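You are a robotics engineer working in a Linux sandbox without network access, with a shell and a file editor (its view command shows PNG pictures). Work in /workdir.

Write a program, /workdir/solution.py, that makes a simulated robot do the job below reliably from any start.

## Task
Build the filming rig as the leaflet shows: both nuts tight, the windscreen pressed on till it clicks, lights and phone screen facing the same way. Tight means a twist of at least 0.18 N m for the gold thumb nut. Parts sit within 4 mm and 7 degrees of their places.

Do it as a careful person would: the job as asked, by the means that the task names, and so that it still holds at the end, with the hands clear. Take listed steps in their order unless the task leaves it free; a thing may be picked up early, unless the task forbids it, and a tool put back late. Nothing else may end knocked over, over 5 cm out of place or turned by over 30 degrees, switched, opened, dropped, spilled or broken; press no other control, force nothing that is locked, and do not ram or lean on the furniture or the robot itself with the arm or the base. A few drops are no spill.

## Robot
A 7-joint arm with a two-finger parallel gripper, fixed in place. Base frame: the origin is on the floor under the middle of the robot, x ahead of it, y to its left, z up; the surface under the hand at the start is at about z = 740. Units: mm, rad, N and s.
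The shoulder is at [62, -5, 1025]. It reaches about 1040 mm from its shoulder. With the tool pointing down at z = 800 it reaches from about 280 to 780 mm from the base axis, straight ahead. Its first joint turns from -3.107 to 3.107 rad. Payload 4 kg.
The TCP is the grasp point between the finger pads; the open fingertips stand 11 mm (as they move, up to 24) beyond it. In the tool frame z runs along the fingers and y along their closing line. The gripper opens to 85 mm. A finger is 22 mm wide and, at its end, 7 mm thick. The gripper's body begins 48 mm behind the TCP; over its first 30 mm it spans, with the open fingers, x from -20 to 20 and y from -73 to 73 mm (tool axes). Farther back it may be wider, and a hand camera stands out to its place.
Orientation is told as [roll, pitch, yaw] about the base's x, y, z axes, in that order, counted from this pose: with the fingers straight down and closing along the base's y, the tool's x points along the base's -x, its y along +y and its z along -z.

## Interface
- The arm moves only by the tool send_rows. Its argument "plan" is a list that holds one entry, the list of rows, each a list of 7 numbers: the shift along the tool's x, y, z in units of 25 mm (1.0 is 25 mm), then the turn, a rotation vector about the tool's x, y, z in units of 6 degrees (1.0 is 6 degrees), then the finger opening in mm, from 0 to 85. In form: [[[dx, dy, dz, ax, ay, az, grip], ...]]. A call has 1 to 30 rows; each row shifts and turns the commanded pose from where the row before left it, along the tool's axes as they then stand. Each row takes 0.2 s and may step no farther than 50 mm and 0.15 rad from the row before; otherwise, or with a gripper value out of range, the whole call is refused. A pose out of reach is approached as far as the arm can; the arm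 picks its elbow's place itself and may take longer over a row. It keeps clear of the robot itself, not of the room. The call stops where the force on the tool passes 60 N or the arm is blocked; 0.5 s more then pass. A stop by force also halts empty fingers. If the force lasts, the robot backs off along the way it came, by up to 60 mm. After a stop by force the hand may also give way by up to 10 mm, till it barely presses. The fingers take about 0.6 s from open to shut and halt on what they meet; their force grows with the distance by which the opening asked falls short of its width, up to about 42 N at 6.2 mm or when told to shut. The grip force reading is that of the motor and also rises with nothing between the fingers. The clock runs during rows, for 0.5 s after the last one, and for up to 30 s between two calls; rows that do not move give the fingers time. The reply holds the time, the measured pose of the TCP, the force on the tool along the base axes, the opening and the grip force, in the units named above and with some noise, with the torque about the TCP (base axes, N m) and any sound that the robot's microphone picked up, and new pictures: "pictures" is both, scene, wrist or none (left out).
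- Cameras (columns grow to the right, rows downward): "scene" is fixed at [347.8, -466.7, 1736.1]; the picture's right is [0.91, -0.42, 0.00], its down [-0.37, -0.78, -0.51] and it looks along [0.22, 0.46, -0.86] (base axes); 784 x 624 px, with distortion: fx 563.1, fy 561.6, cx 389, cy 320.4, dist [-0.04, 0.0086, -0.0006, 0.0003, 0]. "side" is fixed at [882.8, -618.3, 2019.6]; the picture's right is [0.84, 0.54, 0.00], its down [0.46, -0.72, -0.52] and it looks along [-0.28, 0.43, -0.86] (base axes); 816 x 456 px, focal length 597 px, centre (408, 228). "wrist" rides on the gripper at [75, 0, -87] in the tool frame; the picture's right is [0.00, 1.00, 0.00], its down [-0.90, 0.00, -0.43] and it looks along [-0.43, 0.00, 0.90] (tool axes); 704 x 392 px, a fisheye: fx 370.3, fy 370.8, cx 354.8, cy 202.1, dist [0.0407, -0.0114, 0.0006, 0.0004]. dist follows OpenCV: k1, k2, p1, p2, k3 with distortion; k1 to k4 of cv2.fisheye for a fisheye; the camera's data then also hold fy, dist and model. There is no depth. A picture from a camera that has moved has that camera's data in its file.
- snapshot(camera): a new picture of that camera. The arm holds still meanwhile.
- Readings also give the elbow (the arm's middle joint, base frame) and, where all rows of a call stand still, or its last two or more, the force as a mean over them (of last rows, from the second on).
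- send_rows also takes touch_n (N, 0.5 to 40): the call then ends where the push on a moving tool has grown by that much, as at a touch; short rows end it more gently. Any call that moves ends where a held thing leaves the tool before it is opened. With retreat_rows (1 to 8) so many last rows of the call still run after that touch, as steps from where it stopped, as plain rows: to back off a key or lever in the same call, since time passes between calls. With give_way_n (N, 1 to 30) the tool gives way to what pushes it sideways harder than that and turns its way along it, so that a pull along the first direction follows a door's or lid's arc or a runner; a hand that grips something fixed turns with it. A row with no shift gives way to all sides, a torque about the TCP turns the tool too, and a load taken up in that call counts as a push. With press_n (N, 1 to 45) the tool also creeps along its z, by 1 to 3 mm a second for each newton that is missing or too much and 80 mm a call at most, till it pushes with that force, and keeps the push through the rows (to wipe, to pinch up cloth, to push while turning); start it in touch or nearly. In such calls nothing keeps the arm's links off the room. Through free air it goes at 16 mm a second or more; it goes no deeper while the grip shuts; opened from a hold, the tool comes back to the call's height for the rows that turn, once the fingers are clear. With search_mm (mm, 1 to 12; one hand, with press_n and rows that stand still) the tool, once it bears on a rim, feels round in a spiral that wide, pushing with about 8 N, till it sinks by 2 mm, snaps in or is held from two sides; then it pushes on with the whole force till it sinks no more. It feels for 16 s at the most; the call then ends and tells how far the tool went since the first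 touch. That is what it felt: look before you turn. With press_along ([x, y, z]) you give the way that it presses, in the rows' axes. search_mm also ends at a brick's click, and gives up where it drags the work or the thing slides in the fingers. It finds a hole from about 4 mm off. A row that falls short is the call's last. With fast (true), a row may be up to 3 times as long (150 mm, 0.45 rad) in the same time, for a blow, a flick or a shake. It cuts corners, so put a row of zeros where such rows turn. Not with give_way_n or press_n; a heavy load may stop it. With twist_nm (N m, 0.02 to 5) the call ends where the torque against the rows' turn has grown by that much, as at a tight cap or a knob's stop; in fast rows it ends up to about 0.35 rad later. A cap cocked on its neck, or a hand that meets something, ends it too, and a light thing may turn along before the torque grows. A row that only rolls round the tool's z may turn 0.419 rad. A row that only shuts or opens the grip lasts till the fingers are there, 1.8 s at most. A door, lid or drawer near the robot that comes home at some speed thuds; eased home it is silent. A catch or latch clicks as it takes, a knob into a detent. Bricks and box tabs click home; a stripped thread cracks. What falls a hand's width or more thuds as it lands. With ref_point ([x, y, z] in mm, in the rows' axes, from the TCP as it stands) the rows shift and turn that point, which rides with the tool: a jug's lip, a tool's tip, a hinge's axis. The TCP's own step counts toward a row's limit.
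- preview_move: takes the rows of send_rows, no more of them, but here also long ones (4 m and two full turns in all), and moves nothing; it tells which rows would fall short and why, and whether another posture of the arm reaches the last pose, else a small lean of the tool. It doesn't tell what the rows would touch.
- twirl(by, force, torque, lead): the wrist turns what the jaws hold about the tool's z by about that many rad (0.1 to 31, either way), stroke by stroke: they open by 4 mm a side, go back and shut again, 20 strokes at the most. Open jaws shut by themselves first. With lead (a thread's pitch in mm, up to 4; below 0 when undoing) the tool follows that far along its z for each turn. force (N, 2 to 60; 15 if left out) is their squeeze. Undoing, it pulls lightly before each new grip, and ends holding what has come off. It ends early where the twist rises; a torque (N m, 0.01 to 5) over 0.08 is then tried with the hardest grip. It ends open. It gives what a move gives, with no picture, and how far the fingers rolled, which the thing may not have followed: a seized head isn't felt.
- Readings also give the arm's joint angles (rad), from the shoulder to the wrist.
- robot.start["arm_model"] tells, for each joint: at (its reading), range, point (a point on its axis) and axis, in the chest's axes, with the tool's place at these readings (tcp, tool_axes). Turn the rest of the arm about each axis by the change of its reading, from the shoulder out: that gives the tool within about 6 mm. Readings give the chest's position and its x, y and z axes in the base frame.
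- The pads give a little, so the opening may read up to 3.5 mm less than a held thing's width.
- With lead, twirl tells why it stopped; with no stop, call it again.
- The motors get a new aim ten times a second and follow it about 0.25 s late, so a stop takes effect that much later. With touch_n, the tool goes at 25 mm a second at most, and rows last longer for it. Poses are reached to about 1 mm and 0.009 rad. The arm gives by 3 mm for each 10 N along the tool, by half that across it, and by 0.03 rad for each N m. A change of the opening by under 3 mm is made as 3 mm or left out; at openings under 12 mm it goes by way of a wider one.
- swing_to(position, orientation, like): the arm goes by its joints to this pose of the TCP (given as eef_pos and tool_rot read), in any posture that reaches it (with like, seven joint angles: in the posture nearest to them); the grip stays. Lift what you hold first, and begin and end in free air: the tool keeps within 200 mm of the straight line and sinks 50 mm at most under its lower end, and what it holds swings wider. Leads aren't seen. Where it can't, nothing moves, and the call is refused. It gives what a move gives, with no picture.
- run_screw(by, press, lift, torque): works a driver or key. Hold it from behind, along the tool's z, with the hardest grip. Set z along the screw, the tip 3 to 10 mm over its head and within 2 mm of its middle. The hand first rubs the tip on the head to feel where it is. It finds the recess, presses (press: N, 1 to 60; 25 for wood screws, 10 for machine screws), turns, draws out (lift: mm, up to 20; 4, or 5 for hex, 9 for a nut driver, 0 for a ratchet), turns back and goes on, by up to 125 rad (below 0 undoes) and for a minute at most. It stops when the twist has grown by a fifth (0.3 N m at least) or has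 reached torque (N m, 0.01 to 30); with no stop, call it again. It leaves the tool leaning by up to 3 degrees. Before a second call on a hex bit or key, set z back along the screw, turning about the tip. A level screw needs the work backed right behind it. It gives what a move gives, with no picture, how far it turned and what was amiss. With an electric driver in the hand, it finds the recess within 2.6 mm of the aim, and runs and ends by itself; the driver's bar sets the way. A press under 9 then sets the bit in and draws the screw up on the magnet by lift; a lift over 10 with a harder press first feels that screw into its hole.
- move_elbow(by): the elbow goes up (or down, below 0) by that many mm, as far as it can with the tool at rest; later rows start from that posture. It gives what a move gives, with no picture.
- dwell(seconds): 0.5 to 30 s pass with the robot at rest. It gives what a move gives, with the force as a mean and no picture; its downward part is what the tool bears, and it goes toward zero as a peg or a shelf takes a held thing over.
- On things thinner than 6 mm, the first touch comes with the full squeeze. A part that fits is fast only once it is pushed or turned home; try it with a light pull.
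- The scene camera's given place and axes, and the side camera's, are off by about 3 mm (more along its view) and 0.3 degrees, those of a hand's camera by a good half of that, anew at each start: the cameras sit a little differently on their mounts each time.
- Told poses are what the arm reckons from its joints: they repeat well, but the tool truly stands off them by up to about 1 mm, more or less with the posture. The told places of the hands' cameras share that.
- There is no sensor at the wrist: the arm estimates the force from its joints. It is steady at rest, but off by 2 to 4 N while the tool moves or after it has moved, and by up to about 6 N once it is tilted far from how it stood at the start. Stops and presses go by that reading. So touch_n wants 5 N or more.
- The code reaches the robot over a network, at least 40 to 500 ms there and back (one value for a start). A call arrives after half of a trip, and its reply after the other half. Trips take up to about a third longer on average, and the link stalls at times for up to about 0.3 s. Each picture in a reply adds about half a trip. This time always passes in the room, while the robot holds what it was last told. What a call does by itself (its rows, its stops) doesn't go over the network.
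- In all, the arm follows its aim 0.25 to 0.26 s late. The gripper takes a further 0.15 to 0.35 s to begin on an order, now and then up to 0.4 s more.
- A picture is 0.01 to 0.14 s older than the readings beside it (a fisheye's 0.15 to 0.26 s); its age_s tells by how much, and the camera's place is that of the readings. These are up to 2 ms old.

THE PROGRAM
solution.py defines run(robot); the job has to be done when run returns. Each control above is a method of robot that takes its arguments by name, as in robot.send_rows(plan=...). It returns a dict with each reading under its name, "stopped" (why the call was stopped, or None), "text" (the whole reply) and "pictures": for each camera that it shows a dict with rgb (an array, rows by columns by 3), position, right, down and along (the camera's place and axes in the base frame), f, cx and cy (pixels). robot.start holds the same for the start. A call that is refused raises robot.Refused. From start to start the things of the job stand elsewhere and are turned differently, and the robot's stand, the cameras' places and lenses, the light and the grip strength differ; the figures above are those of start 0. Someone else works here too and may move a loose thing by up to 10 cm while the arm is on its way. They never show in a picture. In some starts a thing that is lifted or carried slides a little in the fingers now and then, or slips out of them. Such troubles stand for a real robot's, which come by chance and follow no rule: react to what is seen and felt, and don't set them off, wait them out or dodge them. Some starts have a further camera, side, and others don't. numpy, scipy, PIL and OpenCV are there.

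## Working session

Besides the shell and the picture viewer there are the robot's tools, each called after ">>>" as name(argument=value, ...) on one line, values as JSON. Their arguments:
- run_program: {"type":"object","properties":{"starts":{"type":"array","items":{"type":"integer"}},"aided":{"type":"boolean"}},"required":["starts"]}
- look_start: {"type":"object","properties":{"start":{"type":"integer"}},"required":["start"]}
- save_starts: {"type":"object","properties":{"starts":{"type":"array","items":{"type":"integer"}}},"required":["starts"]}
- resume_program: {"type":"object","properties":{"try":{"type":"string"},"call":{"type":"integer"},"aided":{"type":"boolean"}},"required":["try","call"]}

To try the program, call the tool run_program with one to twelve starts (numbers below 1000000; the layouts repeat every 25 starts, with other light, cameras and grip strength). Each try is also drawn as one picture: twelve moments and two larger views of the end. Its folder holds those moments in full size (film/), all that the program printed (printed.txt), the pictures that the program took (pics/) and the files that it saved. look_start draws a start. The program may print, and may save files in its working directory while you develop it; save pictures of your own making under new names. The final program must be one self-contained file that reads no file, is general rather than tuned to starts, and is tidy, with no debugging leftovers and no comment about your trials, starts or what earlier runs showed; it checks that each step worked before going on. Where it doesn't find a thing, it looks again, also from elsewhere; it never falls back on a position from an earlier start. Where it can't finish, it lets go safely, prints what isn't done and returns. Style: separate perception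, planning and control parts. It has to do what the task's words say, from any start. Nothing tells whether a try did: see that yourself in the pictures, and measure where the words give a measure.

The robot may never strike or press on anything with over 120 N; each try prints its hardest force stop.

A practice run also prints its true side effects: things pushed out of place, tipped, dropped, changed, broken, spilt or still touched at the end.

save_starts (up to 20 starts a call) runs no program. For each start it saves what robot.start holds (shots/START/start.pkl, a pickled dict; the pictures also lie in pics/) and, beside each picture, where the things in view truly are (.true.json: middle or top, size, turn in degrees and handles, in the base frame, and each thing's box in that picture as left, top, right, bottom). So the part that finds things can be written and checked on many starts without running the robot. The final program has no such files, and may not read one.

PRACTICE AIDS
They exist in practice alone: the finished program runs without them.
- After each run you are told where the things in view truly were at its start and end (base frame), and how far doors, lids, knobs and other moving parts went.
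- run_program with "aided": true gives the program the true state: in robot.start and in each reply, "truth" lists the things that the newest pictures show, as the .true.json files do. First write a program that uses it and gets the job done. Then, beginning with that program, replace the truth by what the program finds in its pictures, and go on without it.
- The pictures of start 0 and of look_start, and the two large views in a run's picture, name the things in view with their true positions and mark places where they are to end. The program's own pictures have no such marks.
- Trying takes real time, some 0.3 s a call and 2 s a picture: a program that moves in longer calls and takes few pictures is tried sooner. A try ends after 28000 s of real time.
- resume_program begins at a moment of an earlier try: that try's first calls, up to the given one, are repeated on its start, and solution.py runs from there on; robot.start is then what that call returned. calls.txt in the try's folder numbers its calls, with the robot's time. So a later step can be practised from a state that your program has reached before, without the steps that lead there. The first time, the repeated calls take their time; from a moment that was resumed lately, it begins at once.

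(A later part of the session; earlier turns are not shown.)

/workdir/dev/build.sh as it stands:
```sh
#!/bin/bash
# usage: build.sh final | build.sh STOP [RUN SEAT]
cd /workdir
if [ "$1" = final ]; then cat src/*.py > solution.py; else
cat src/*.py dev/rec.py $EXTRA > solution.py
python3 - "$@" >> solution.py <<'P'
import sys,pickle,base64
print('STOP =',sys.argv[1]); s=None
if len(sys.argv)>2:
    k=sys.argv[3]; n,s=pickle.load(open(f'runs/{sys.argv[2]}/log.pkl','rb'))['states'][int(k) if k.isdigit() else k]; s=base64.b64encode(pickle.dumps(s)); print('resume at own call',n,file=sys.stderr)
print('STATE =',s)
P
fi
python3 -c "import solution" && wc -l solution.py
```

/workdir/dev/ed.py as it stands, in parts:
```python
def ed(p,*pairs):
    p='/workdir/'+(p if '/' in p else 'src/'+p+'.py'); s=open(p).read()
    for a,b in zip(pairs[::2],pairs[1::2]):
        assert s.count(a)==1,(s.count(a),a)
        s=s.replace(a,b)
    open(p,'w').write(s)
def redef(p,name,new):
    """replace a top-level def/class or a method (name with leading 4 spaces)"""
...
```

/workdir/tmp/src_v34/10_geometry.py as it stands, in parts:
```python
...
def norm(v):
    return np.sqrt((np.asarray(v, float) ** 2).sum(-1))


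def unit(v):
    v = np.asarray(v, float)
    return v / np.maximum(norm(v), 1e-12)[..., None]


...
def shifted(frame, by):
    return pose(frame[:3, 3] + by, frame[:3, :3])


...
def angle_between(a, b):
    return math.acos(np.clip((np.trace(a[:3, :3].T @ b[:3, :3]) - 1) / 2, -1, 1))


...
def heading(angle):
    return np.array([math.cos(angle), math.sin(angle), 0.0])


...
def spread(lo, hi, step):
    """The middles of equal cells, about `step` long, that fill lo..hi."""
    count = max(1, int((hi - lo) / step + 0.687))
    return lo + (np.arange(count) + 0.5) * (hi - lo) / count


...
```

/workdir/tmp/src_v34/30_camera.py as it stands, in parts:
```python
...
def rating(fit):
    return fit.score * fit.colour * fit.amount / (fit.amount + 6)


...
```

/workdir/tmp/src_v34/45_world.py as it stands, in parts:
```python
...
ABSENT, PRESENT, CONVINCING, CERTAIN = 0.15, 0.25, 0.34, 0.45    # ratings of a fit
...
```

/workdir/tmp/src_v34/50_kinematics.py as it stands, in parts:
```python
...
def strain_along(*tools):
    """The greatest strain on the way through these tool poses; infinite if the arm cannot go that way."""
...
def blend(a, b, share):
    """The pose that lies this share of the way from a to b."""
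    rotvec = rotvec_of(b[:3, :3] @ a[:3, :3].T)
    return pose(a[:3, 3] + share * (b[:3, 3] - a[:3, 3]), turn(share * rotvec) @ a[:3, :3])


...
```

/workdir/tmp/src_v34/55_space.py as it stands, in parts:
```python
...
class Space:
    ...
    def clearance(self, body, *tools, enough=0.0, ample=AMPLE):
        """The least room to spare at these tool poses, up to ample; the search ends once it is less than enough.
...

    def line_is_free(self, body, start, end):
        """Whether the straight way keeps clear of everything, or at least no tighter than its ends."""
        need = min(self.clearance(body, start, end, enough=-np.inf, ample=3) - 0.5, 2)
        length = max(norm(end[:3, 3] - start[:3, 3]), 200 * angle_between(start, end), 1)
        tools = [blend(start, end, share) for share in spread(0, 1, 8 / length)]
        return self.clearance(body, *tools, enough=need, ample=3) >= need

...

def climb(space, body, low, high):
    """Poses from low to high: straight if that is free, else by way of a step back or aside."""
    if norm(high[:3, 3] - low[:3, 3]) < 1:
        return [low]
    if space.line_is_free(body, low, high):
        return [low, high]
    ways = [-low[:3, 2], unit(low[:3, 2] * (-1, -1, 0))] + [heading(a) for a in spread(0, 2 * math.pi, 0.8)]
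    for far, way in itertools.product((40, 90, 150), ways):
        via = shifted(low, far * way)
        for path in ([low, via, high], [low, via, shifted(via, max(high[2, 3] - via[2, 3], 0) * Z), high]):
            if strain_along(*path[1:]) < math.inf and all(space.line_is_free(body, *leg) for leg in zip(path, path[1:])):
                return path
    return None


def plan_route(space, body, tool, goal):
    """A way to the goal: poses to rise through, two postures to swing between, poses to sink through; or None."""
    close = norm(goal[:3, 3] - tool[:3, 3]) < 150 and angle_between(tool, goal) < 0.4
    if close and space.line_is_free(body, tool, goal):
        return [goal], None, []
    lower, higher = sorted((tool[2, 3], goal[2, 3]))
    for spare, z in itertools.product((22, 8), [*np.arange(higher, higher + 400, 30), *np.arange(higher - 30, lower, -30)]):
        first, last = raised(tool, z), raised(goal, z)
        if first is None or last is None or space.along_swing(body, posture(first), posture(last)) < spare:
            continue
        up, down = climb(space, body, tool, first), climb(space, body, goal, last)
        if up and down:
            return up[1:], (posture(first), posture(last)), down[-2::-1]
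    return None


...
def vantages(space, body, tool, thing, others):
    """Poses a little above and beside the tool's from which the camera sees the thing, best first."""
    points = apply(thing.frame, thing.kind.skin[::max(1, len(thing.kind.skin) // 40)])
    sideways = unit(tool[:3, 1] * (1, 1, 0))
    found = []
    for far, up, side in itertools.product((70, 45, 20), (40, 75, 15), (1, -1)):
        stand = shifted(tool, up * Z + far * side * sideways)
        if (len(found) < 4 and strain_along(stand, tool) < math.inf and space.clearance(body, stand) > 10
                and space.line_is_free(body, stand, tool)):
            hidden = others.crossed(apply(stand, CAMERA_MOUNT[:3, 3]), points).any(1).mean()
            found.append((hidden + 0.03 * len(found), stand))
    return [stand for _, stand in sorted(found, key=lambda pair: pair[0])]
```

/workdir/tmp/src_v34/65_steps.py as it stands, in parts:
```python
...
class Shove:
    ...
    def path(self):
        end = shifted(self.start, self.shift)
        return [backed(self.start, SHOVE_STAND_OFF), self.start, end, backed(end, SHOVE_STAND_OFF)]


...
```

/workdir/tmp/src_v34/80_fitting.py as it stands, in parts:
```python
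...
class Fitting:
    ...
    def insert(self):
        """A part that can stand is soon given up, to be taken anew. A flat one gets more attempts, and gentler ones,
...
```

```bash
cd /workdir && cat src/50_kinematics.py && grep -n "def spread" -A6 src/10_geometry.py && cat src/47_closeup.py && cat dev/ed.py
```

```text
# =====================================================================================
# Planning: the arm's postures
# =====================================================================================

UPPER_ARM, FOREARM, WRIST_TO_TCP = 420.8, 314.3, 309.5
JOINT_LOW = np.array([-2.95, -2.1, -2.95, 0.33, -2.9, 0.12, -2.85])
JOINT_HIGH = np.array([2.95, 2.1, 2.95, 2.47, 2.9, 1.97, 2.85])
FINGERS_DOWN = np.diag([-1.0, 1.0, -1.0])


def tool_of(joints):
    """Where the tool stands at these joint angles."""
    q = joints
    upper = turn(q[0] * Z) @ turn(q[1] * Y)
    fore = upper @ turn(-q[2] * Z) @ turn(q[3] * Y)
    hand = fore @ turn(-q[4] * Z) @ turn(q[5] * Y) @ turn((math.pi - q[6]) * Z)
    return pose(SHOULDER + UPPER_ARM * upper[:, 2] + FOREARM * fore[:, 2] + WRIST_TO_TCP * hand[:, 2], hand)


def posture(tool):
    """The joint angles, with the elbow up and the wrist bent down, that give this tool pose.
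    None if it is out of reach, or where the wrist would tip over to the other side."""
    x, y, z = tool[:3, 3] - WRIST_TO_TCP * tool[:3, 2] - SHOULDER
    bend = (x * x + y * y + z * z - UPPER_ARM ** 2 - FOREARM ** 2) / (2 * UPPER_ARM * FOREARM)
    if not math.cos(JOINT_HIGH[3]) < bend < math.cos(JOINT_LOW[3]) or math.hypot(x, y) < 130:
        return None
    q1, q4 = math.atan2(y, x), math.acos(bend)
    q2 = math.atan2(math.hypot(x, y), z) - math.atan2(FOREARM * math.sin(q4), UPPER_ARM + FOREARM * bend)
    m = turn(-(q2 + q4) * Y) @ turn(-q1 * Z) @ tool[:3, :3]
    q = np.array([q1, q2, 0, q4, -math.atan2(m[1, 2], m[0, 2]), math.acos(min(m[2, 2], 1)), math.atan2(m[2, 1], m[2, 0])])
    return q if ((q > JOINT_LOW) & (q < JOINT_HIGH)).all() and (m[0, 2] > 0.05 or abs(m[1, 2]) > 0.48) else None


def strain_of(joints):
    """Grows as the joints near the ends of their ranges, and as the wrist straightens or bends outward."""
    slack = np.minimum(joints - JOINT_LOW, JOINT_HIGH - joints) / np.array([1, 1, 1, 0.4, 1.2, 0.45, 1.2])
    return float(np.maximum(1 - slack, 0) ** 2 @ (1, 1, 1, 1, 1, 2.5, 1) + 2 * max(abs(joints[4]) - 1.4, 0))


def strain_along(*tools):
    """The greatest strain on the way through these tool poses; infinite if the arm cannot go that way."""
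    chain = []
    for tool in tools:
        joints = posture(tool)
        if joints is None or (chain and np.abs(joints - chain[-1]).max() > 1.0):
            return math.inf
        chain.append(joints)
    return max(map(strain_of, chain))


def blend(a, b, share):
    """The pose that lies this share of the way from a to b."""
    rotvec = rotvec_of(b[:3, :3] @ a[:3, :3].T)
    return pose(a[:3, 3] + share * (b[:3, 3] - a[:3, 3]), turn(share * rotvec) @ a[:3, :3])


def camera_stand(eye, bearing, lean):
    """The tool pose that puts the hand camera at the eye, leaning from straight down toward the bearing."""
    along = heading(bearing) * math.sin(lean) - Z * math.cos(lean)
    right = heading(bearing - math.pi / 2)
    return pose(eye, np.array([right, np.cross(along, right), along]).T) @ inv(CAMERA_MOUNT)
75:def spread(lo, hi, step):
76-    """The middles of equal cells, about `step` long, that fill lo..hi."""
77-    count = max(1, int((hi - lo) / step + 0.687))
78-    return lo + (np.arange(count) + 0.5) * (hi - lo) / count
79-
80-
81-def outline(half_x, half_y, corner, step):

# =====================================================================================
# Perception: following things from close by
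# =====================================================================================

RESTING = springs((5, 5, 0.6), (0.002, 0.002, 0.1))
STANDING = springs((5, 5, 0.6), (0.005, 0.005, 0.03))
HOSTING = springs((1.5, 1.5, 0.5), (0.005, 0.005, 0.02))
SEATED = springs((0.8, 0.8, 4), (0.03, 0.03, 0.03))


def visible_share(thing, views, others):
    """How much of a thing the best of the views shows."""
    points = apply(thing.frame, thing.kind.skin[::max(1, len(thing.kind.skin) // 40)])
    others = others.near(thing.middle, thing.kind.radius + 150)
    return max(view.shows(points, others).mean() for view in views)


def refit(world, thing, views):
    """A new fit of a thing that should be about where it was."""
    stiffness = STANDING if thing.seat or is_stored(thing) else RESTING
    others = world.solids(thing)
    fit = examine(thing.kind, thing.frame, views, others, stiffness, (7, 4, 2.5, 2))
    if rating(fit) < 0.6:
        fit = polished(thing.kind, fit, views, others, stiffness, 2.5)
    return right_way_up(thing.kind, fit, views, others, bias=4) if tilt_of(thing.frame) > 1 else fit


def find_again(world, thing, views, doubt=CERTAIN):
    """Refits a thing; if that rates below `doubt`, it is also searched for round its place."""
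    fit = refit(world, thing, views)
    if rating(fit) < doubt and not thing.seat and not is_stored(thing):
        elsewhere = world.search_near(thing.kind, thing.middle, 140, views, thing, *world.riders(thing))
        if rating(elsewhere) > max(1.15 * rating(fit), CONVINCING):
            return replace(elsewhere, frame=thing.kind.nearest_alike(elsewhere.frame, thing.frame))
    return fit


def note_changes(world, views, *left_out, doubt=ABSENT):
    """Checks all that the views show well and takes note of what has been moved.
    Gives the things that were found elsewhere, and those that were not found."""
    moved, gone = [], []
    for thing in world.things:
        near = [view for view in views if norm(view.eye - thing.middle) < 600]
        in_rig = thing.seat or (thing.kind is BASE and world.riders(thing))
        if in_rig or thing in left_out or not near or visible_share(thing, near, world.solids(thing)) < 0.7:
            continue
        fit = find_again(world, thing, near, doubt)
        if rating(fit) < ABSENT:
            gone.append(thing)
        elif rating(fit) > CONVINCING and displacement(thing, fit.frame) > 8:
            world.move(thing, fit.frame)
            moved.append(thing)
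    return moved, gone


def follow_rig(world, views):
    """Finds the base again, together with all that has been fitted to it."""
    base, shape = world.the(BASE), Shape(4)
    parts = [base, *world.riders(base)]
    for part in parts:
        shape.join(part.kind.shape, inv(base.frame) @ part.frame)
    rig = Thing(Kind('rig', shape), base.frame)
    fit = find_again(World(world.table, [rig] + [t for t in world.things if t not in parts]), rig, views)
    if rating(fit) > PRESENT:
        world.move(base, BASE.nearest_alike(fit.frame, base.frame))


def fit_in_seat(world, thing, views):
    return examine(thing.kind, thing.frame, views, world.solids(thing), SEATED)


def has_fallen(world, thing, views):
    """Whether a part of the rig is plainly not in its seat, or is hardly seen there but lies near by."""
    fit = fit_in_seat(world, thing, views)
    return rating(fit) < ABSENT and (
        (fit.score < 0.14 and fit.amount > 80)
        or rating(world.search_near(thing.kind, thing.middle, 250, views, thing, *world.riders(thing))) > CONVINCING)


def stands_proud(world, thing, views):
    """Whether a part of the rig is seen to stand too high in its seat."""
    others = world.solids(thing)
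    fits = [examine(thing.kind, shifted(thing.frame, up * Z), views, others, HOSTING) for up in (0, 2, 4, 7, 10, 13, 16)]
    return max(map(rating, fits[2:])) > max(1.08 * max(map(rating, fits[:2])), PRESENT)
def ed(p,*pairs):
    p='/workdir/'+(p if '/' in p else 'src/'+p+'.py'); s=open(p).read()
    for a,b in zip(pairs[::2],pairs[1::2]):
        assert s.count(a)==1,(s.count(a),a)
        s=s.replace(a,b)
    open(p,'w').write(s)
def redef(p,name,new):
    """replace a top-level def/class or a method (name with leading 4 spaces)"""
    import re
    p='/workdir/'+(p if '/' in p else 'src/'+p+'.py'); L=open(p).read().split('\n'); ind=len(name)-len(name.lstrip()); name=name.strip()
    i=[k for k,l in enumerate(L) if re.match(' '*ind+r'(def|class) '+name+r'\b',l)]; assert len(i)==1,(name,i); i=i[0]
    j=i+1
    while j<len(L) and (not L[j].strip() or len(L[j])-len(L[j].lstrip())>ind): j+=1
    while not L[j-1].strip(): j-=1
    if not new.strip():
        while not L[i-1].strip(): i-=1
    L[i:j]=new.strip('\n').split('\n') if new.strip() else []
    open(p,'w').write('\n'.join(L))
```

```bash
cd /workdir && export OMP_NUM_THREADS=1 OPENBLAS_NUM_THREADS=1 && grep -n "large" src/10_geometry.py src/20_parts.py | head; python3 - <<'P'
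import sys; sys.path.insert(0,'dev')
from ed import *
redef('55_space','    line_is_free','''
    def way_is_free(self, body, *path, room=2):
        """Whether the straight legs of a path keep this far from everything, or at least no tighter than its ends."""
        need = min(self.clearance(body, path[0], path[-1], enough=-np.inf, ample=3) - 0.5, room)
        tools = list(path[1:-1])
        for start, end in zip(path, path[1:]):
            length = max(norm(end[:3, 3] - start[:3, 3]), 200 * angle_between(start, end), 1)
            tools += [blend(start, end, share) for share in spread(0, 1, 8 / length)]
        return self.clearance(body, *tools, enough=need, ample=3) >= need
''')
redef('55_space','climb','''
def climb(space, body, low, high):
    """Poses from low to high: straight if that is free, else by way of a step back or aside."""
    if norm(high[:3, 3] - low[:3, 3]) < 1:
        return [low]
    ways = [-low[:3, 2], unit(low[:3, 2] * (-1, -1, 0))] + [heading(a) for a in spread(0, 2 * math.pi, 0.8)]
    paths = [[low, high]]
    for far, way in itertools.product((40, 90, 150), ways):
        via = shifted(low, far * way)
        paths += [[low, via, high], [low, via, shifted(via, max(high[2, 3] - via[2, 3], 0) * Z), high]]
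    return next((path for room in (2, 0) for path in paths
                 if strain_along(*path[1:]) < math.inf and space.way_is_free(body, *path, room=room)), None)
''')
ed('55_space','close and space.line_is_free','close and space.way_is_free','and space.line_is_free(body, stand, tool)','and space.way_is_free(body, stand, tool)')
ed('47_closeup','''        if rating(elsewhere) > max(1.15 * rating(fit), CONVINCING):
''','''        enough = PRESENT if thing.kind.large and rating(fit) < ABSENT else CONVINCING
        if rating(elsewhere) > max(1.15 * rating(fit), enough):
''')
P
grep -n "line_is_free" src/*.py; cat dev/replay.py | head -60; cat dev/audit.py; ls runs | tail -30
```

```text
src/20_parts.py:89:    def large(self):
# replay(run, own=True) -> runs the try's own solution.py (or the present src) on its recorded replies
import pickle,glob,sys,cv2,numpy as np
sys.path.insert(0,'/workdir/dev')
def full_log(run):
    D=pickle.load(open(f'/workdir/runs/{run}/log.pkl','rb')); L=D['log']
    for cam in ('wrist','scene','side'):
        need=[r['pictures'][cam] for n,k,r in L if not isinstance(r,str) and cam in r['pictures']]
        files=sorted(glob.glob(f'/workdir/runs/{run}/pics/*_{cam}.png'),key=lambda f:int(f.split('/')[-1].split('_')[0]))
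        if len(files)!=len(need): print('pics',cam,len(files),len(need))
        for p,f in zip(need[::-1],files[::-1]): p['rgb']=np.ascontiguousarray(cv2.imread(f)[...,::-1])
    return D
class Player:
    class Refused(Exception): pass
    def __init__(s,L,upto): s.L=L;s.i=0;s.start=L[0][2];s.upto=upto
    def __getattr__(s,name):
        def call(**k):
            s.i+=1
            if s.i>=len(s.L) or s.i>s.upto: raise KeyboardInterrupt
            n,k0,r=s.L[s.i]
            if n!=name or set(k)!=set(k0): print('DIVERGED at',s.i,name,n); raise KeyboardInterrupt
            if isinstance(r,str): raise s.Refused(r)
            return r
        return call
def program(run,own=True):
    G={'__name__':'sol'}; import types; m=types.ModuleType('sol'); sys.modules['sol']=m; G=m.__dict__
    if own: exec(compile(open(f'/workdir/runs/{run}/solution.py').read(),f'/workdir/runs/{run}/solution.py','exec'),G)
    else:
        for f in sorted(glob.glob('/workdir/src/*.py'))+['/workdir/dev/rec.py']: exec(compile(open(f).read(),f,'exec'),G)
        G['STOP']=99
    return G
def replay(run,G,seat=None,upto=1e9,echo=True):
    import base64
    D=full_log(run); P=Player(D['log'],upto); G['STATE']=D['state0']; G['DEV']['echo']=True
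    if not echo: G['_print']=lambda *a:None
    if seat is not None:
        n,s=D['states'][seat]; G['STATE']=base64.b64encode(pickle.dumps(s)); P.i=n; P.start={**D['log'][n][2],'pictures':{**D['log'][n][2]['pictures'],'scene':D['log'][0][2]['pictures']['scene']}}; G['DEV']['log']+=[None]*n
    G['run'](P); return G['DEV']['worker']
# audit.py GLOB : plain rows whose inner poses are tighter than their ends
import sys; sys.path.insert(0,'/workdir/dev')
from replay import *
G=program('',own=False); globals().update({k:v for k,v in G.items() if k not in('run','print')})
T=lambda r: pose(r['eef_pos'],Rotation.from_euler('xyz',r['tool_rot']).as_matrix()@FINGERS_DOWN)
for f in sorted(glob.glob(f'/workdir/runs/{sys.argv[1]}/log.pkl')):
    D=pickle.load(open(f,'rb')); L=D['log']; S=sorted((v for k,v in D['states'].items() if isinstance(k,str)),key=lambda v:v[0]); prev=None; out=[]
    for i,e in enumerate(L):
        if not e or isinstance(e[2],str) or 'eef_pos' not in e[2]: continue
        n,k,r=e; st=[v for v in S if v[0]<i]; nx=[v for v in S if v[0]>=i]
        if prev and st and nx and n=='send_rows' and set(k)=={'plan'} and len(k['plan'][0])>3:
            a,b=st[-1][1]['things'],nx[0][1]['things']
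            w=World(st[-1][1]['table'],[Thing(KINDS[x],F) for x,F,s in a if any(x==y and norm(F[:3,3]-H[:3,3])<3 for y,H,_ in b)])
            sp=Space(w); tool=T(prev); tools=[tool]
            for row in k['plan'][0]:
                nt=tools[-1]@pose(np.array(row[:3])*25,turn(np.array(row[3:6])*6*DEG)); tools+=[blend(tools[-1],nt,0.5),nt]
            c=[sp.clearance(hand_body(round(min(prev['grip_width'],85))),t,enough=-99,ample=3) for t in tools]
            if min(c)<min(c[0],c[-1],0)-1.5: out.append((i,round(min(c),1)))
        prev=r
    print(f[14:26],out,flush=True)
039_start245
039_start246
039_start247
040_start243
040_start248
040_start249
040_start250
040_start251
040_start252
041_start253
041_start254
041_start255
041_start256
041_start257
041_start258
041_start259
042_start258
043_start260
043_start261
043_start262
043_start263
043_start264
043_start281
043_start283
044_start262
044_start263
044_start264
044_start265
044_start281
044_start283
```

```bash
cd /workdir && export OMP_NUM_THREADS=1 OPENBLAS_NUM_THREADS=1 && sed -n 60,125p src/20_parts.py && cat dev/rec.py && dev/build.sh final && (python3 -m pyflakes solution.py 2>&1 | head); awk '{ if (length($0)>125) print FILENAME": "FNR": "length($0) }' src/*.py
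```

```text
    cornered: bool = False  # if the part lies flat, slanting fingers must pinch the spot with their lower corners


@dataclass(eq=False)
class Kind:
    """A sort of thing. Its frame has z up and the front toward -y when it sits in the rig."""
    name: str
    shape: Shape
    turns: int = 1                                   # it looks the same so many times in a turn about z; 0: round
    downs: tuple = (-Z,)                             # its directions that may point down when it lies on the table
    holds: tuple = ()
    faces: dict = field(default_factory=dict)        # colours of the front (-1) and back (1), if they differ
    perches: tuple = ()                              # further such directions, too shaky to be chosen on purpose

    def __post_init__(self):
        corners = self.shape.skin(25)[0]
        self.middle, self.size = (corners.max(0) + corners.min(0)) / 2, np.ptp(corners, axis=0)
        self.radius = norm(corners - self.middle).max()
        self.skin, self.normals, prisms = self.shape.skin(max(4.0, self.radius / 14))
        self.paint = np.array([self.shape.colours[i] for i in prisms], dtype='U12')
        for side, colour in self.faces.items():
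            self.paint[self.normals[:, 1] * side > 0.95] = colour

    @property
    def stands(self):
        """Whether the first of its ways to rest on the table is about upright."""
        return bool(unit(self.downs[0])[2] < -0.8)

    @property
    def large(self):
        return bool(self.size[0] > 150)

    def alike(self, frame):
        """All poses that cannot be told from this one."""
        count = self.turns or 12
        return [frame @ pose(rot=turn(2 * math.pi * i / count * Z)) for i in range(count)]

    def nearest_alike(self, frame, other):
        return min(self.alike(frame), key=lambda alike: angle_between(alike, other))

    def resting(self, down, place=(0, 0), yaw=0.0):
        """Its pose when it lies on the table with its middle over the place."""
        rot = turn(yaw * Z) @ turn(swing_between(unit(down), -Z))
        x, y, _ = rot @ self.middle
        return pose((place[0] - x, place[1] - y, TABLE_Z - (self.skin @ rot[2]).min()), rot)


@dataclass(eq=False)
class Thing:
    kind: Kind
    frame: np.ndarray
    seat: object = None    # set once it is part of the rig
    failed: tuple = ()     # tool poses, in its frame, of grasps that did not work
    checked: bool = False  # whether its fit in the rig has been tried

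    @property
    def middle(self):
        return apply(self.frame, self.kind.middle)

    @property
    def solids(self):
        return self.kind.shape.solids.moved(self.frame)


def pegged(colour, neck_top):
    shape = Shape(3, colour).box(12, 12, (-15, 1), bevel=1).box(20, 20, (0, 3.7), bevel=0.5)

# ---------------- dev: recording and resuming ----------------
import pickle, traceback, time as _time, base64
np.set_printoptions(precision=2, suppress=True, linewidth=170)
KINDS = {k.name: k for k in list(globals().values()) if isinstance(k, Kind)}
DEV = dict(log=[], states={}, notes=['-'], worker=None)
def note(*a):
    DEV['notes'].append('[%d] ' % (len(DEV['log']) - 1) + ' '.join(str(round(x, 2)) if isinstance(x, float) else str(x) for x in a))
    if DEV.get('echo'): _print(DEV['notes'][-1])
_print = print
def print(*a): note(*a)
def state_of(w):
    return dict(table=w.world.table, mount=w.mount_error, scene=w.scene_error, things=[(t.kind.name, t.frame.copy(), SEATS.index(t.seat) if t.seat else None) for t in w.world.things])
def restore(w, s):
    w.world.table, w.mount_error, w.scene_error = s['table'], s['mount'], s.get('scene', np.eye(4))
    w.world.things = [Thing(KINDS[n], f, None if i is None else SEATS[i], checked=True) for n, f, i in s['things']]
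    w.world.origins = {t.kind: t.frame[:3, 3] for t in w.world.things}
def strip(r):
    return {**r, 'pictures': {k: {a: b for a, b in p.items() if a != 'rgb'} for k, p in (r.get('pictures') or {}).items()}}
class Recorder:
    def __init__(s, robot):
        s.robot, s.start, s.Refused = robot, robot.start, robot.Refused
        if 'scene' not in s.start['pictures']: s.start = {**s.start, 'pictures': {**s.start['pictures'], **robot.snapshot(camera='scene')['pictures']}}
        DEV['log'].append(('start', {}, strip(s.start)))
    def __getattr__(s, name):
        def call(**k):
            t0 = _time.time()
            if len(DEV['log']) > 1600: note('CAPPED'); raise KeyboardInterrupt
            try: r = getattr(s.robot, name)(**k)
            except s.Refused as e:
                DEV['log'].append((name, k, str(e))); note('REFUSED', name, e); raise
            DEV['log'].append((name, k, dict(strip(r), real=_time.time() - t0)))
            if 'heard' in r['text']: note('SOUND', r.get('heard'))
            return r
        return call
def hook(owner, name, after=None, before=None):
    d = globals(); f = d[name] if owner is None else getattr(owner, name)
    def g(*a, **k):
        try: before and before(*a, **k)
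        except Exception: note('HOOK', traceback.format_exc()[-200:])
        r = f(*a, **k)
        try: after and after(r, *a, **k)
        except Exception: note('HOOK', traceback.format_exc()[-200:])
        return r
    if owner is None: d[name] = g
    else: setattr(owner, name, g)
def delta(a, b, p=(0, 0, 0)): return '%s %s' % (apply(b, p) - apply(a, p), rotvec_of(b[:3, :3] @ a[:3, :3].T) / DEG)
def brief(f): return '%.2f(%.2f/%.2f/%.0f)' % (rating(f), f.score, f.colour, f.amount)
TN = {'base':'rig base','bar':'rig bar','microphone':'pencil mic','phone':'purple phone','leaflet':'rig leaflet'}
def terr(kind, frame):
    r = next((r for n, k, r in [e for e in DEV['log'] if e][::-1] if not isinstance(r, str) and r.get('truth')), None)
    c = [t for t in r['truth'] if TN.get(kind.name, kind.name) in t['name']] if r else []
    if not c: return ''
    m = apply(frame, kind.middle); t = min(c, key=lambda t: norm(m - t['centre']))
    return ' T%s t%d' % ((t['centre'] - m).round(1), t['tilt'])
hook(None, 'note_changes', lambda r, *a, **k: (DEV.update(quiet=0), (r[0] or r[1]) and note('  CHANGES', [[t.kind.name for t in x] for x in r])), lambda *a, **k: DEV.update(quiet=1))
hook(None, 'refit', lambda r, w, t, v: (not DEV.get('quiet') or rating(r) < 0.2) and note('  refit', t.kind.name, brief(r), delta(t.frame, r.frame, t.kind.middle), terr(t.kind, r.frame)))
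hook(World, 'search_near', lambda r, w, k, p, *a, **o: note('  NEAR', k.name, brief(r), apply(r.frame, k.middle) - p, 'tilt', round(tilt_of(r.frame) / DEG), terr(k, r.frame)))
hook(Outline, 'locate', lambda r, o, h, v, *a, **k: note('  load', 'SLIP' if r[1] else '', delta(h, r[0]), terr(o.kind, v.tool @ r[0])))
hook(Outline, 'learn', lambda r, o, h, v: note('  learn', delta(h, r), terr(o.kind, v.tool @ r)))
hook(Outline, 'measure', lambda r, o, h, v, s: note('  SHOWN', None) if r is None else note('  SHOWN', delta(h, r), terr(o.kind, v.tool @ r)))
hook(None, 'plan_site', lambda r, *a: note('site', r and (r[0][0, 0], r[1], [t.kind.name for t in r[2]]), 'cpu', _time.process_time()))
hook(Fitting, 'enter', lambda r, f, *a, **k: note('  enter', r, a, list(k.values()), 'short', float(f.short), f.arm.tool[:2, 3] - f.home[:2, 3]))
hook(Fitting, 'push_home', lambda r, f: note('  home', r, float(f.short)))
hook(Fitting, 'screw_down', lambda r, f: note('  screwed', r, float(f.short), f.arm.reply['stopped']))
hook(None, 'fit_in_seat', lambda r, w, t, v: note('  seated', t.kind.name, brief(r), delta(t.frame, r.frame), terr(t.kind, t.frame)))
hook(None, 'examine', lambda r, k, fr, v, o, st, *a, **b: st is HOSTING and note('  host', k.name, brief(r), delta(fr, r.frame, k.middle), terr(k, r.frame)))
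hook(None, 'press_on', lambda r, w, t, f: note('  PRESSED', t.kind.name, float(f), 'short', float(r), w.arm.sounds))
hook(None, 'stands_proud', lambda r, w, t, v: r and note('  PROUD', t.kind.name))
hook(None, 'has_fallen', lambda r, w, t, v: r and note('  FALLEN', t.kind.name))
hook(Arm, 'push', lambda r, a, f, i, fl: note('    push %d felt %.1f over floor %.1f' % (f, r, a.tool[2, 3] - fl)))
hook(Arm, 'twirl', lambda r, a, **k: note('    twirl', float(r), a.reply['stopped']))
hook(Worker, 'first_survey', lambda r, w: note('survey', [k.name for k in w.world.missing()]))
hook(Worker, 'shove', before=lambda w, t, p: note('SHOVE', t.kind.name, 'top' if p.on_top else 'behind', p.shift, round(tilt_of(p.start, -Z) / DEG)))
hook(Worker, 'review', before=lambda w: note('REVIEW'))
hook(Worker, 'lay_down', before=lambda w, t=None: note('lay down' if t else 'PARK'))
def _save(j, seats):
    w, i = j.worker, SEATS.index(seats[0])
    DEV['states']['c%d' % (len(DEV['log']) - 1)] = (len(DEV['log']) - 1, state_of(w))
    DEV['states'].setdefault(i, (len(DEV['log']) - 1, state_of(w)))
    if i >= STOP: raise KeyboardInterrupt
    note('=== seat', i, seats[0].kind.name, 't', w.arm.reply['time'], 'cpu', _time.process_time())
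hook(Job, 'advance', before=_save)
hook(Worker, '__init__', lambda r, w, *a: DEV.update(worker=w))
hook(Worker, 'take', before=lambda w, t, g: note('take', t.kind.name, 'cost', float(g.cost), 'w', g.width, 'tilt', round(tilt_of(g.tool_at(t.kind, t.frame), -Z) / DEG), 'up-tilt', round(tilt_of(g.hand, -Z) / DEG)))
hook(Worker, 'close_on', lambda r, w, *a: note('  width', w.arm.opening))
_survey, _room = Worker.first_survey, Job.make_room
Worker.first_survey = lambda w: restore(w, pickle.loads(base64.b64decode(STATE))) if STATE else _survey(w)
Job.make_room = lambda j: STATE or _room(j)
_run = run
def run(robot):
    try: _run(Recorder(robot))
    except KeyboardInterrupt: pass
    except Exception: note(traceback.format_exc()[-900:])
    if DEV['worker']: DEV['states']['end'] = (len(DEV['log']) - 1, state_of(DEV['worker']))
    if not DEV.get('echo'):
        pickle.dump(dict(log=DEV['log'], states=DEV['states'], state0=STATE), open('log.pkl', 'wb'))
        open('notes.txt', 'w').write('\n'.join(DEV['notes']) + '\n')
        _print(DEV['notes'][-1][-200:])
3134 solution.py
python3.13: No module named pyflakes
src/10_geometry.py: 217: 129
src/20_parts.py: 215: 128
src/40_finding.py: 155: 128
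src/48_load.py: 107: 134
src/48_load.py: 130: 126
src/60_grasps.py: 174: 126
src/65_steps.py: 114: 133
src/65_steps.py: 166: 128
src/80_fitting.py: 10: 126
src/80_fitting.py: 99: 131
```

```bash
cd /workdir && export OMP_NUM_THREADS=1 OPENBLAS_NUM_THREADS=1 && rm -rf tmp/src_v35 && cp -r src tmp/src_v35 && dev/build.sh 99
```

```text
3235 solution.py
```

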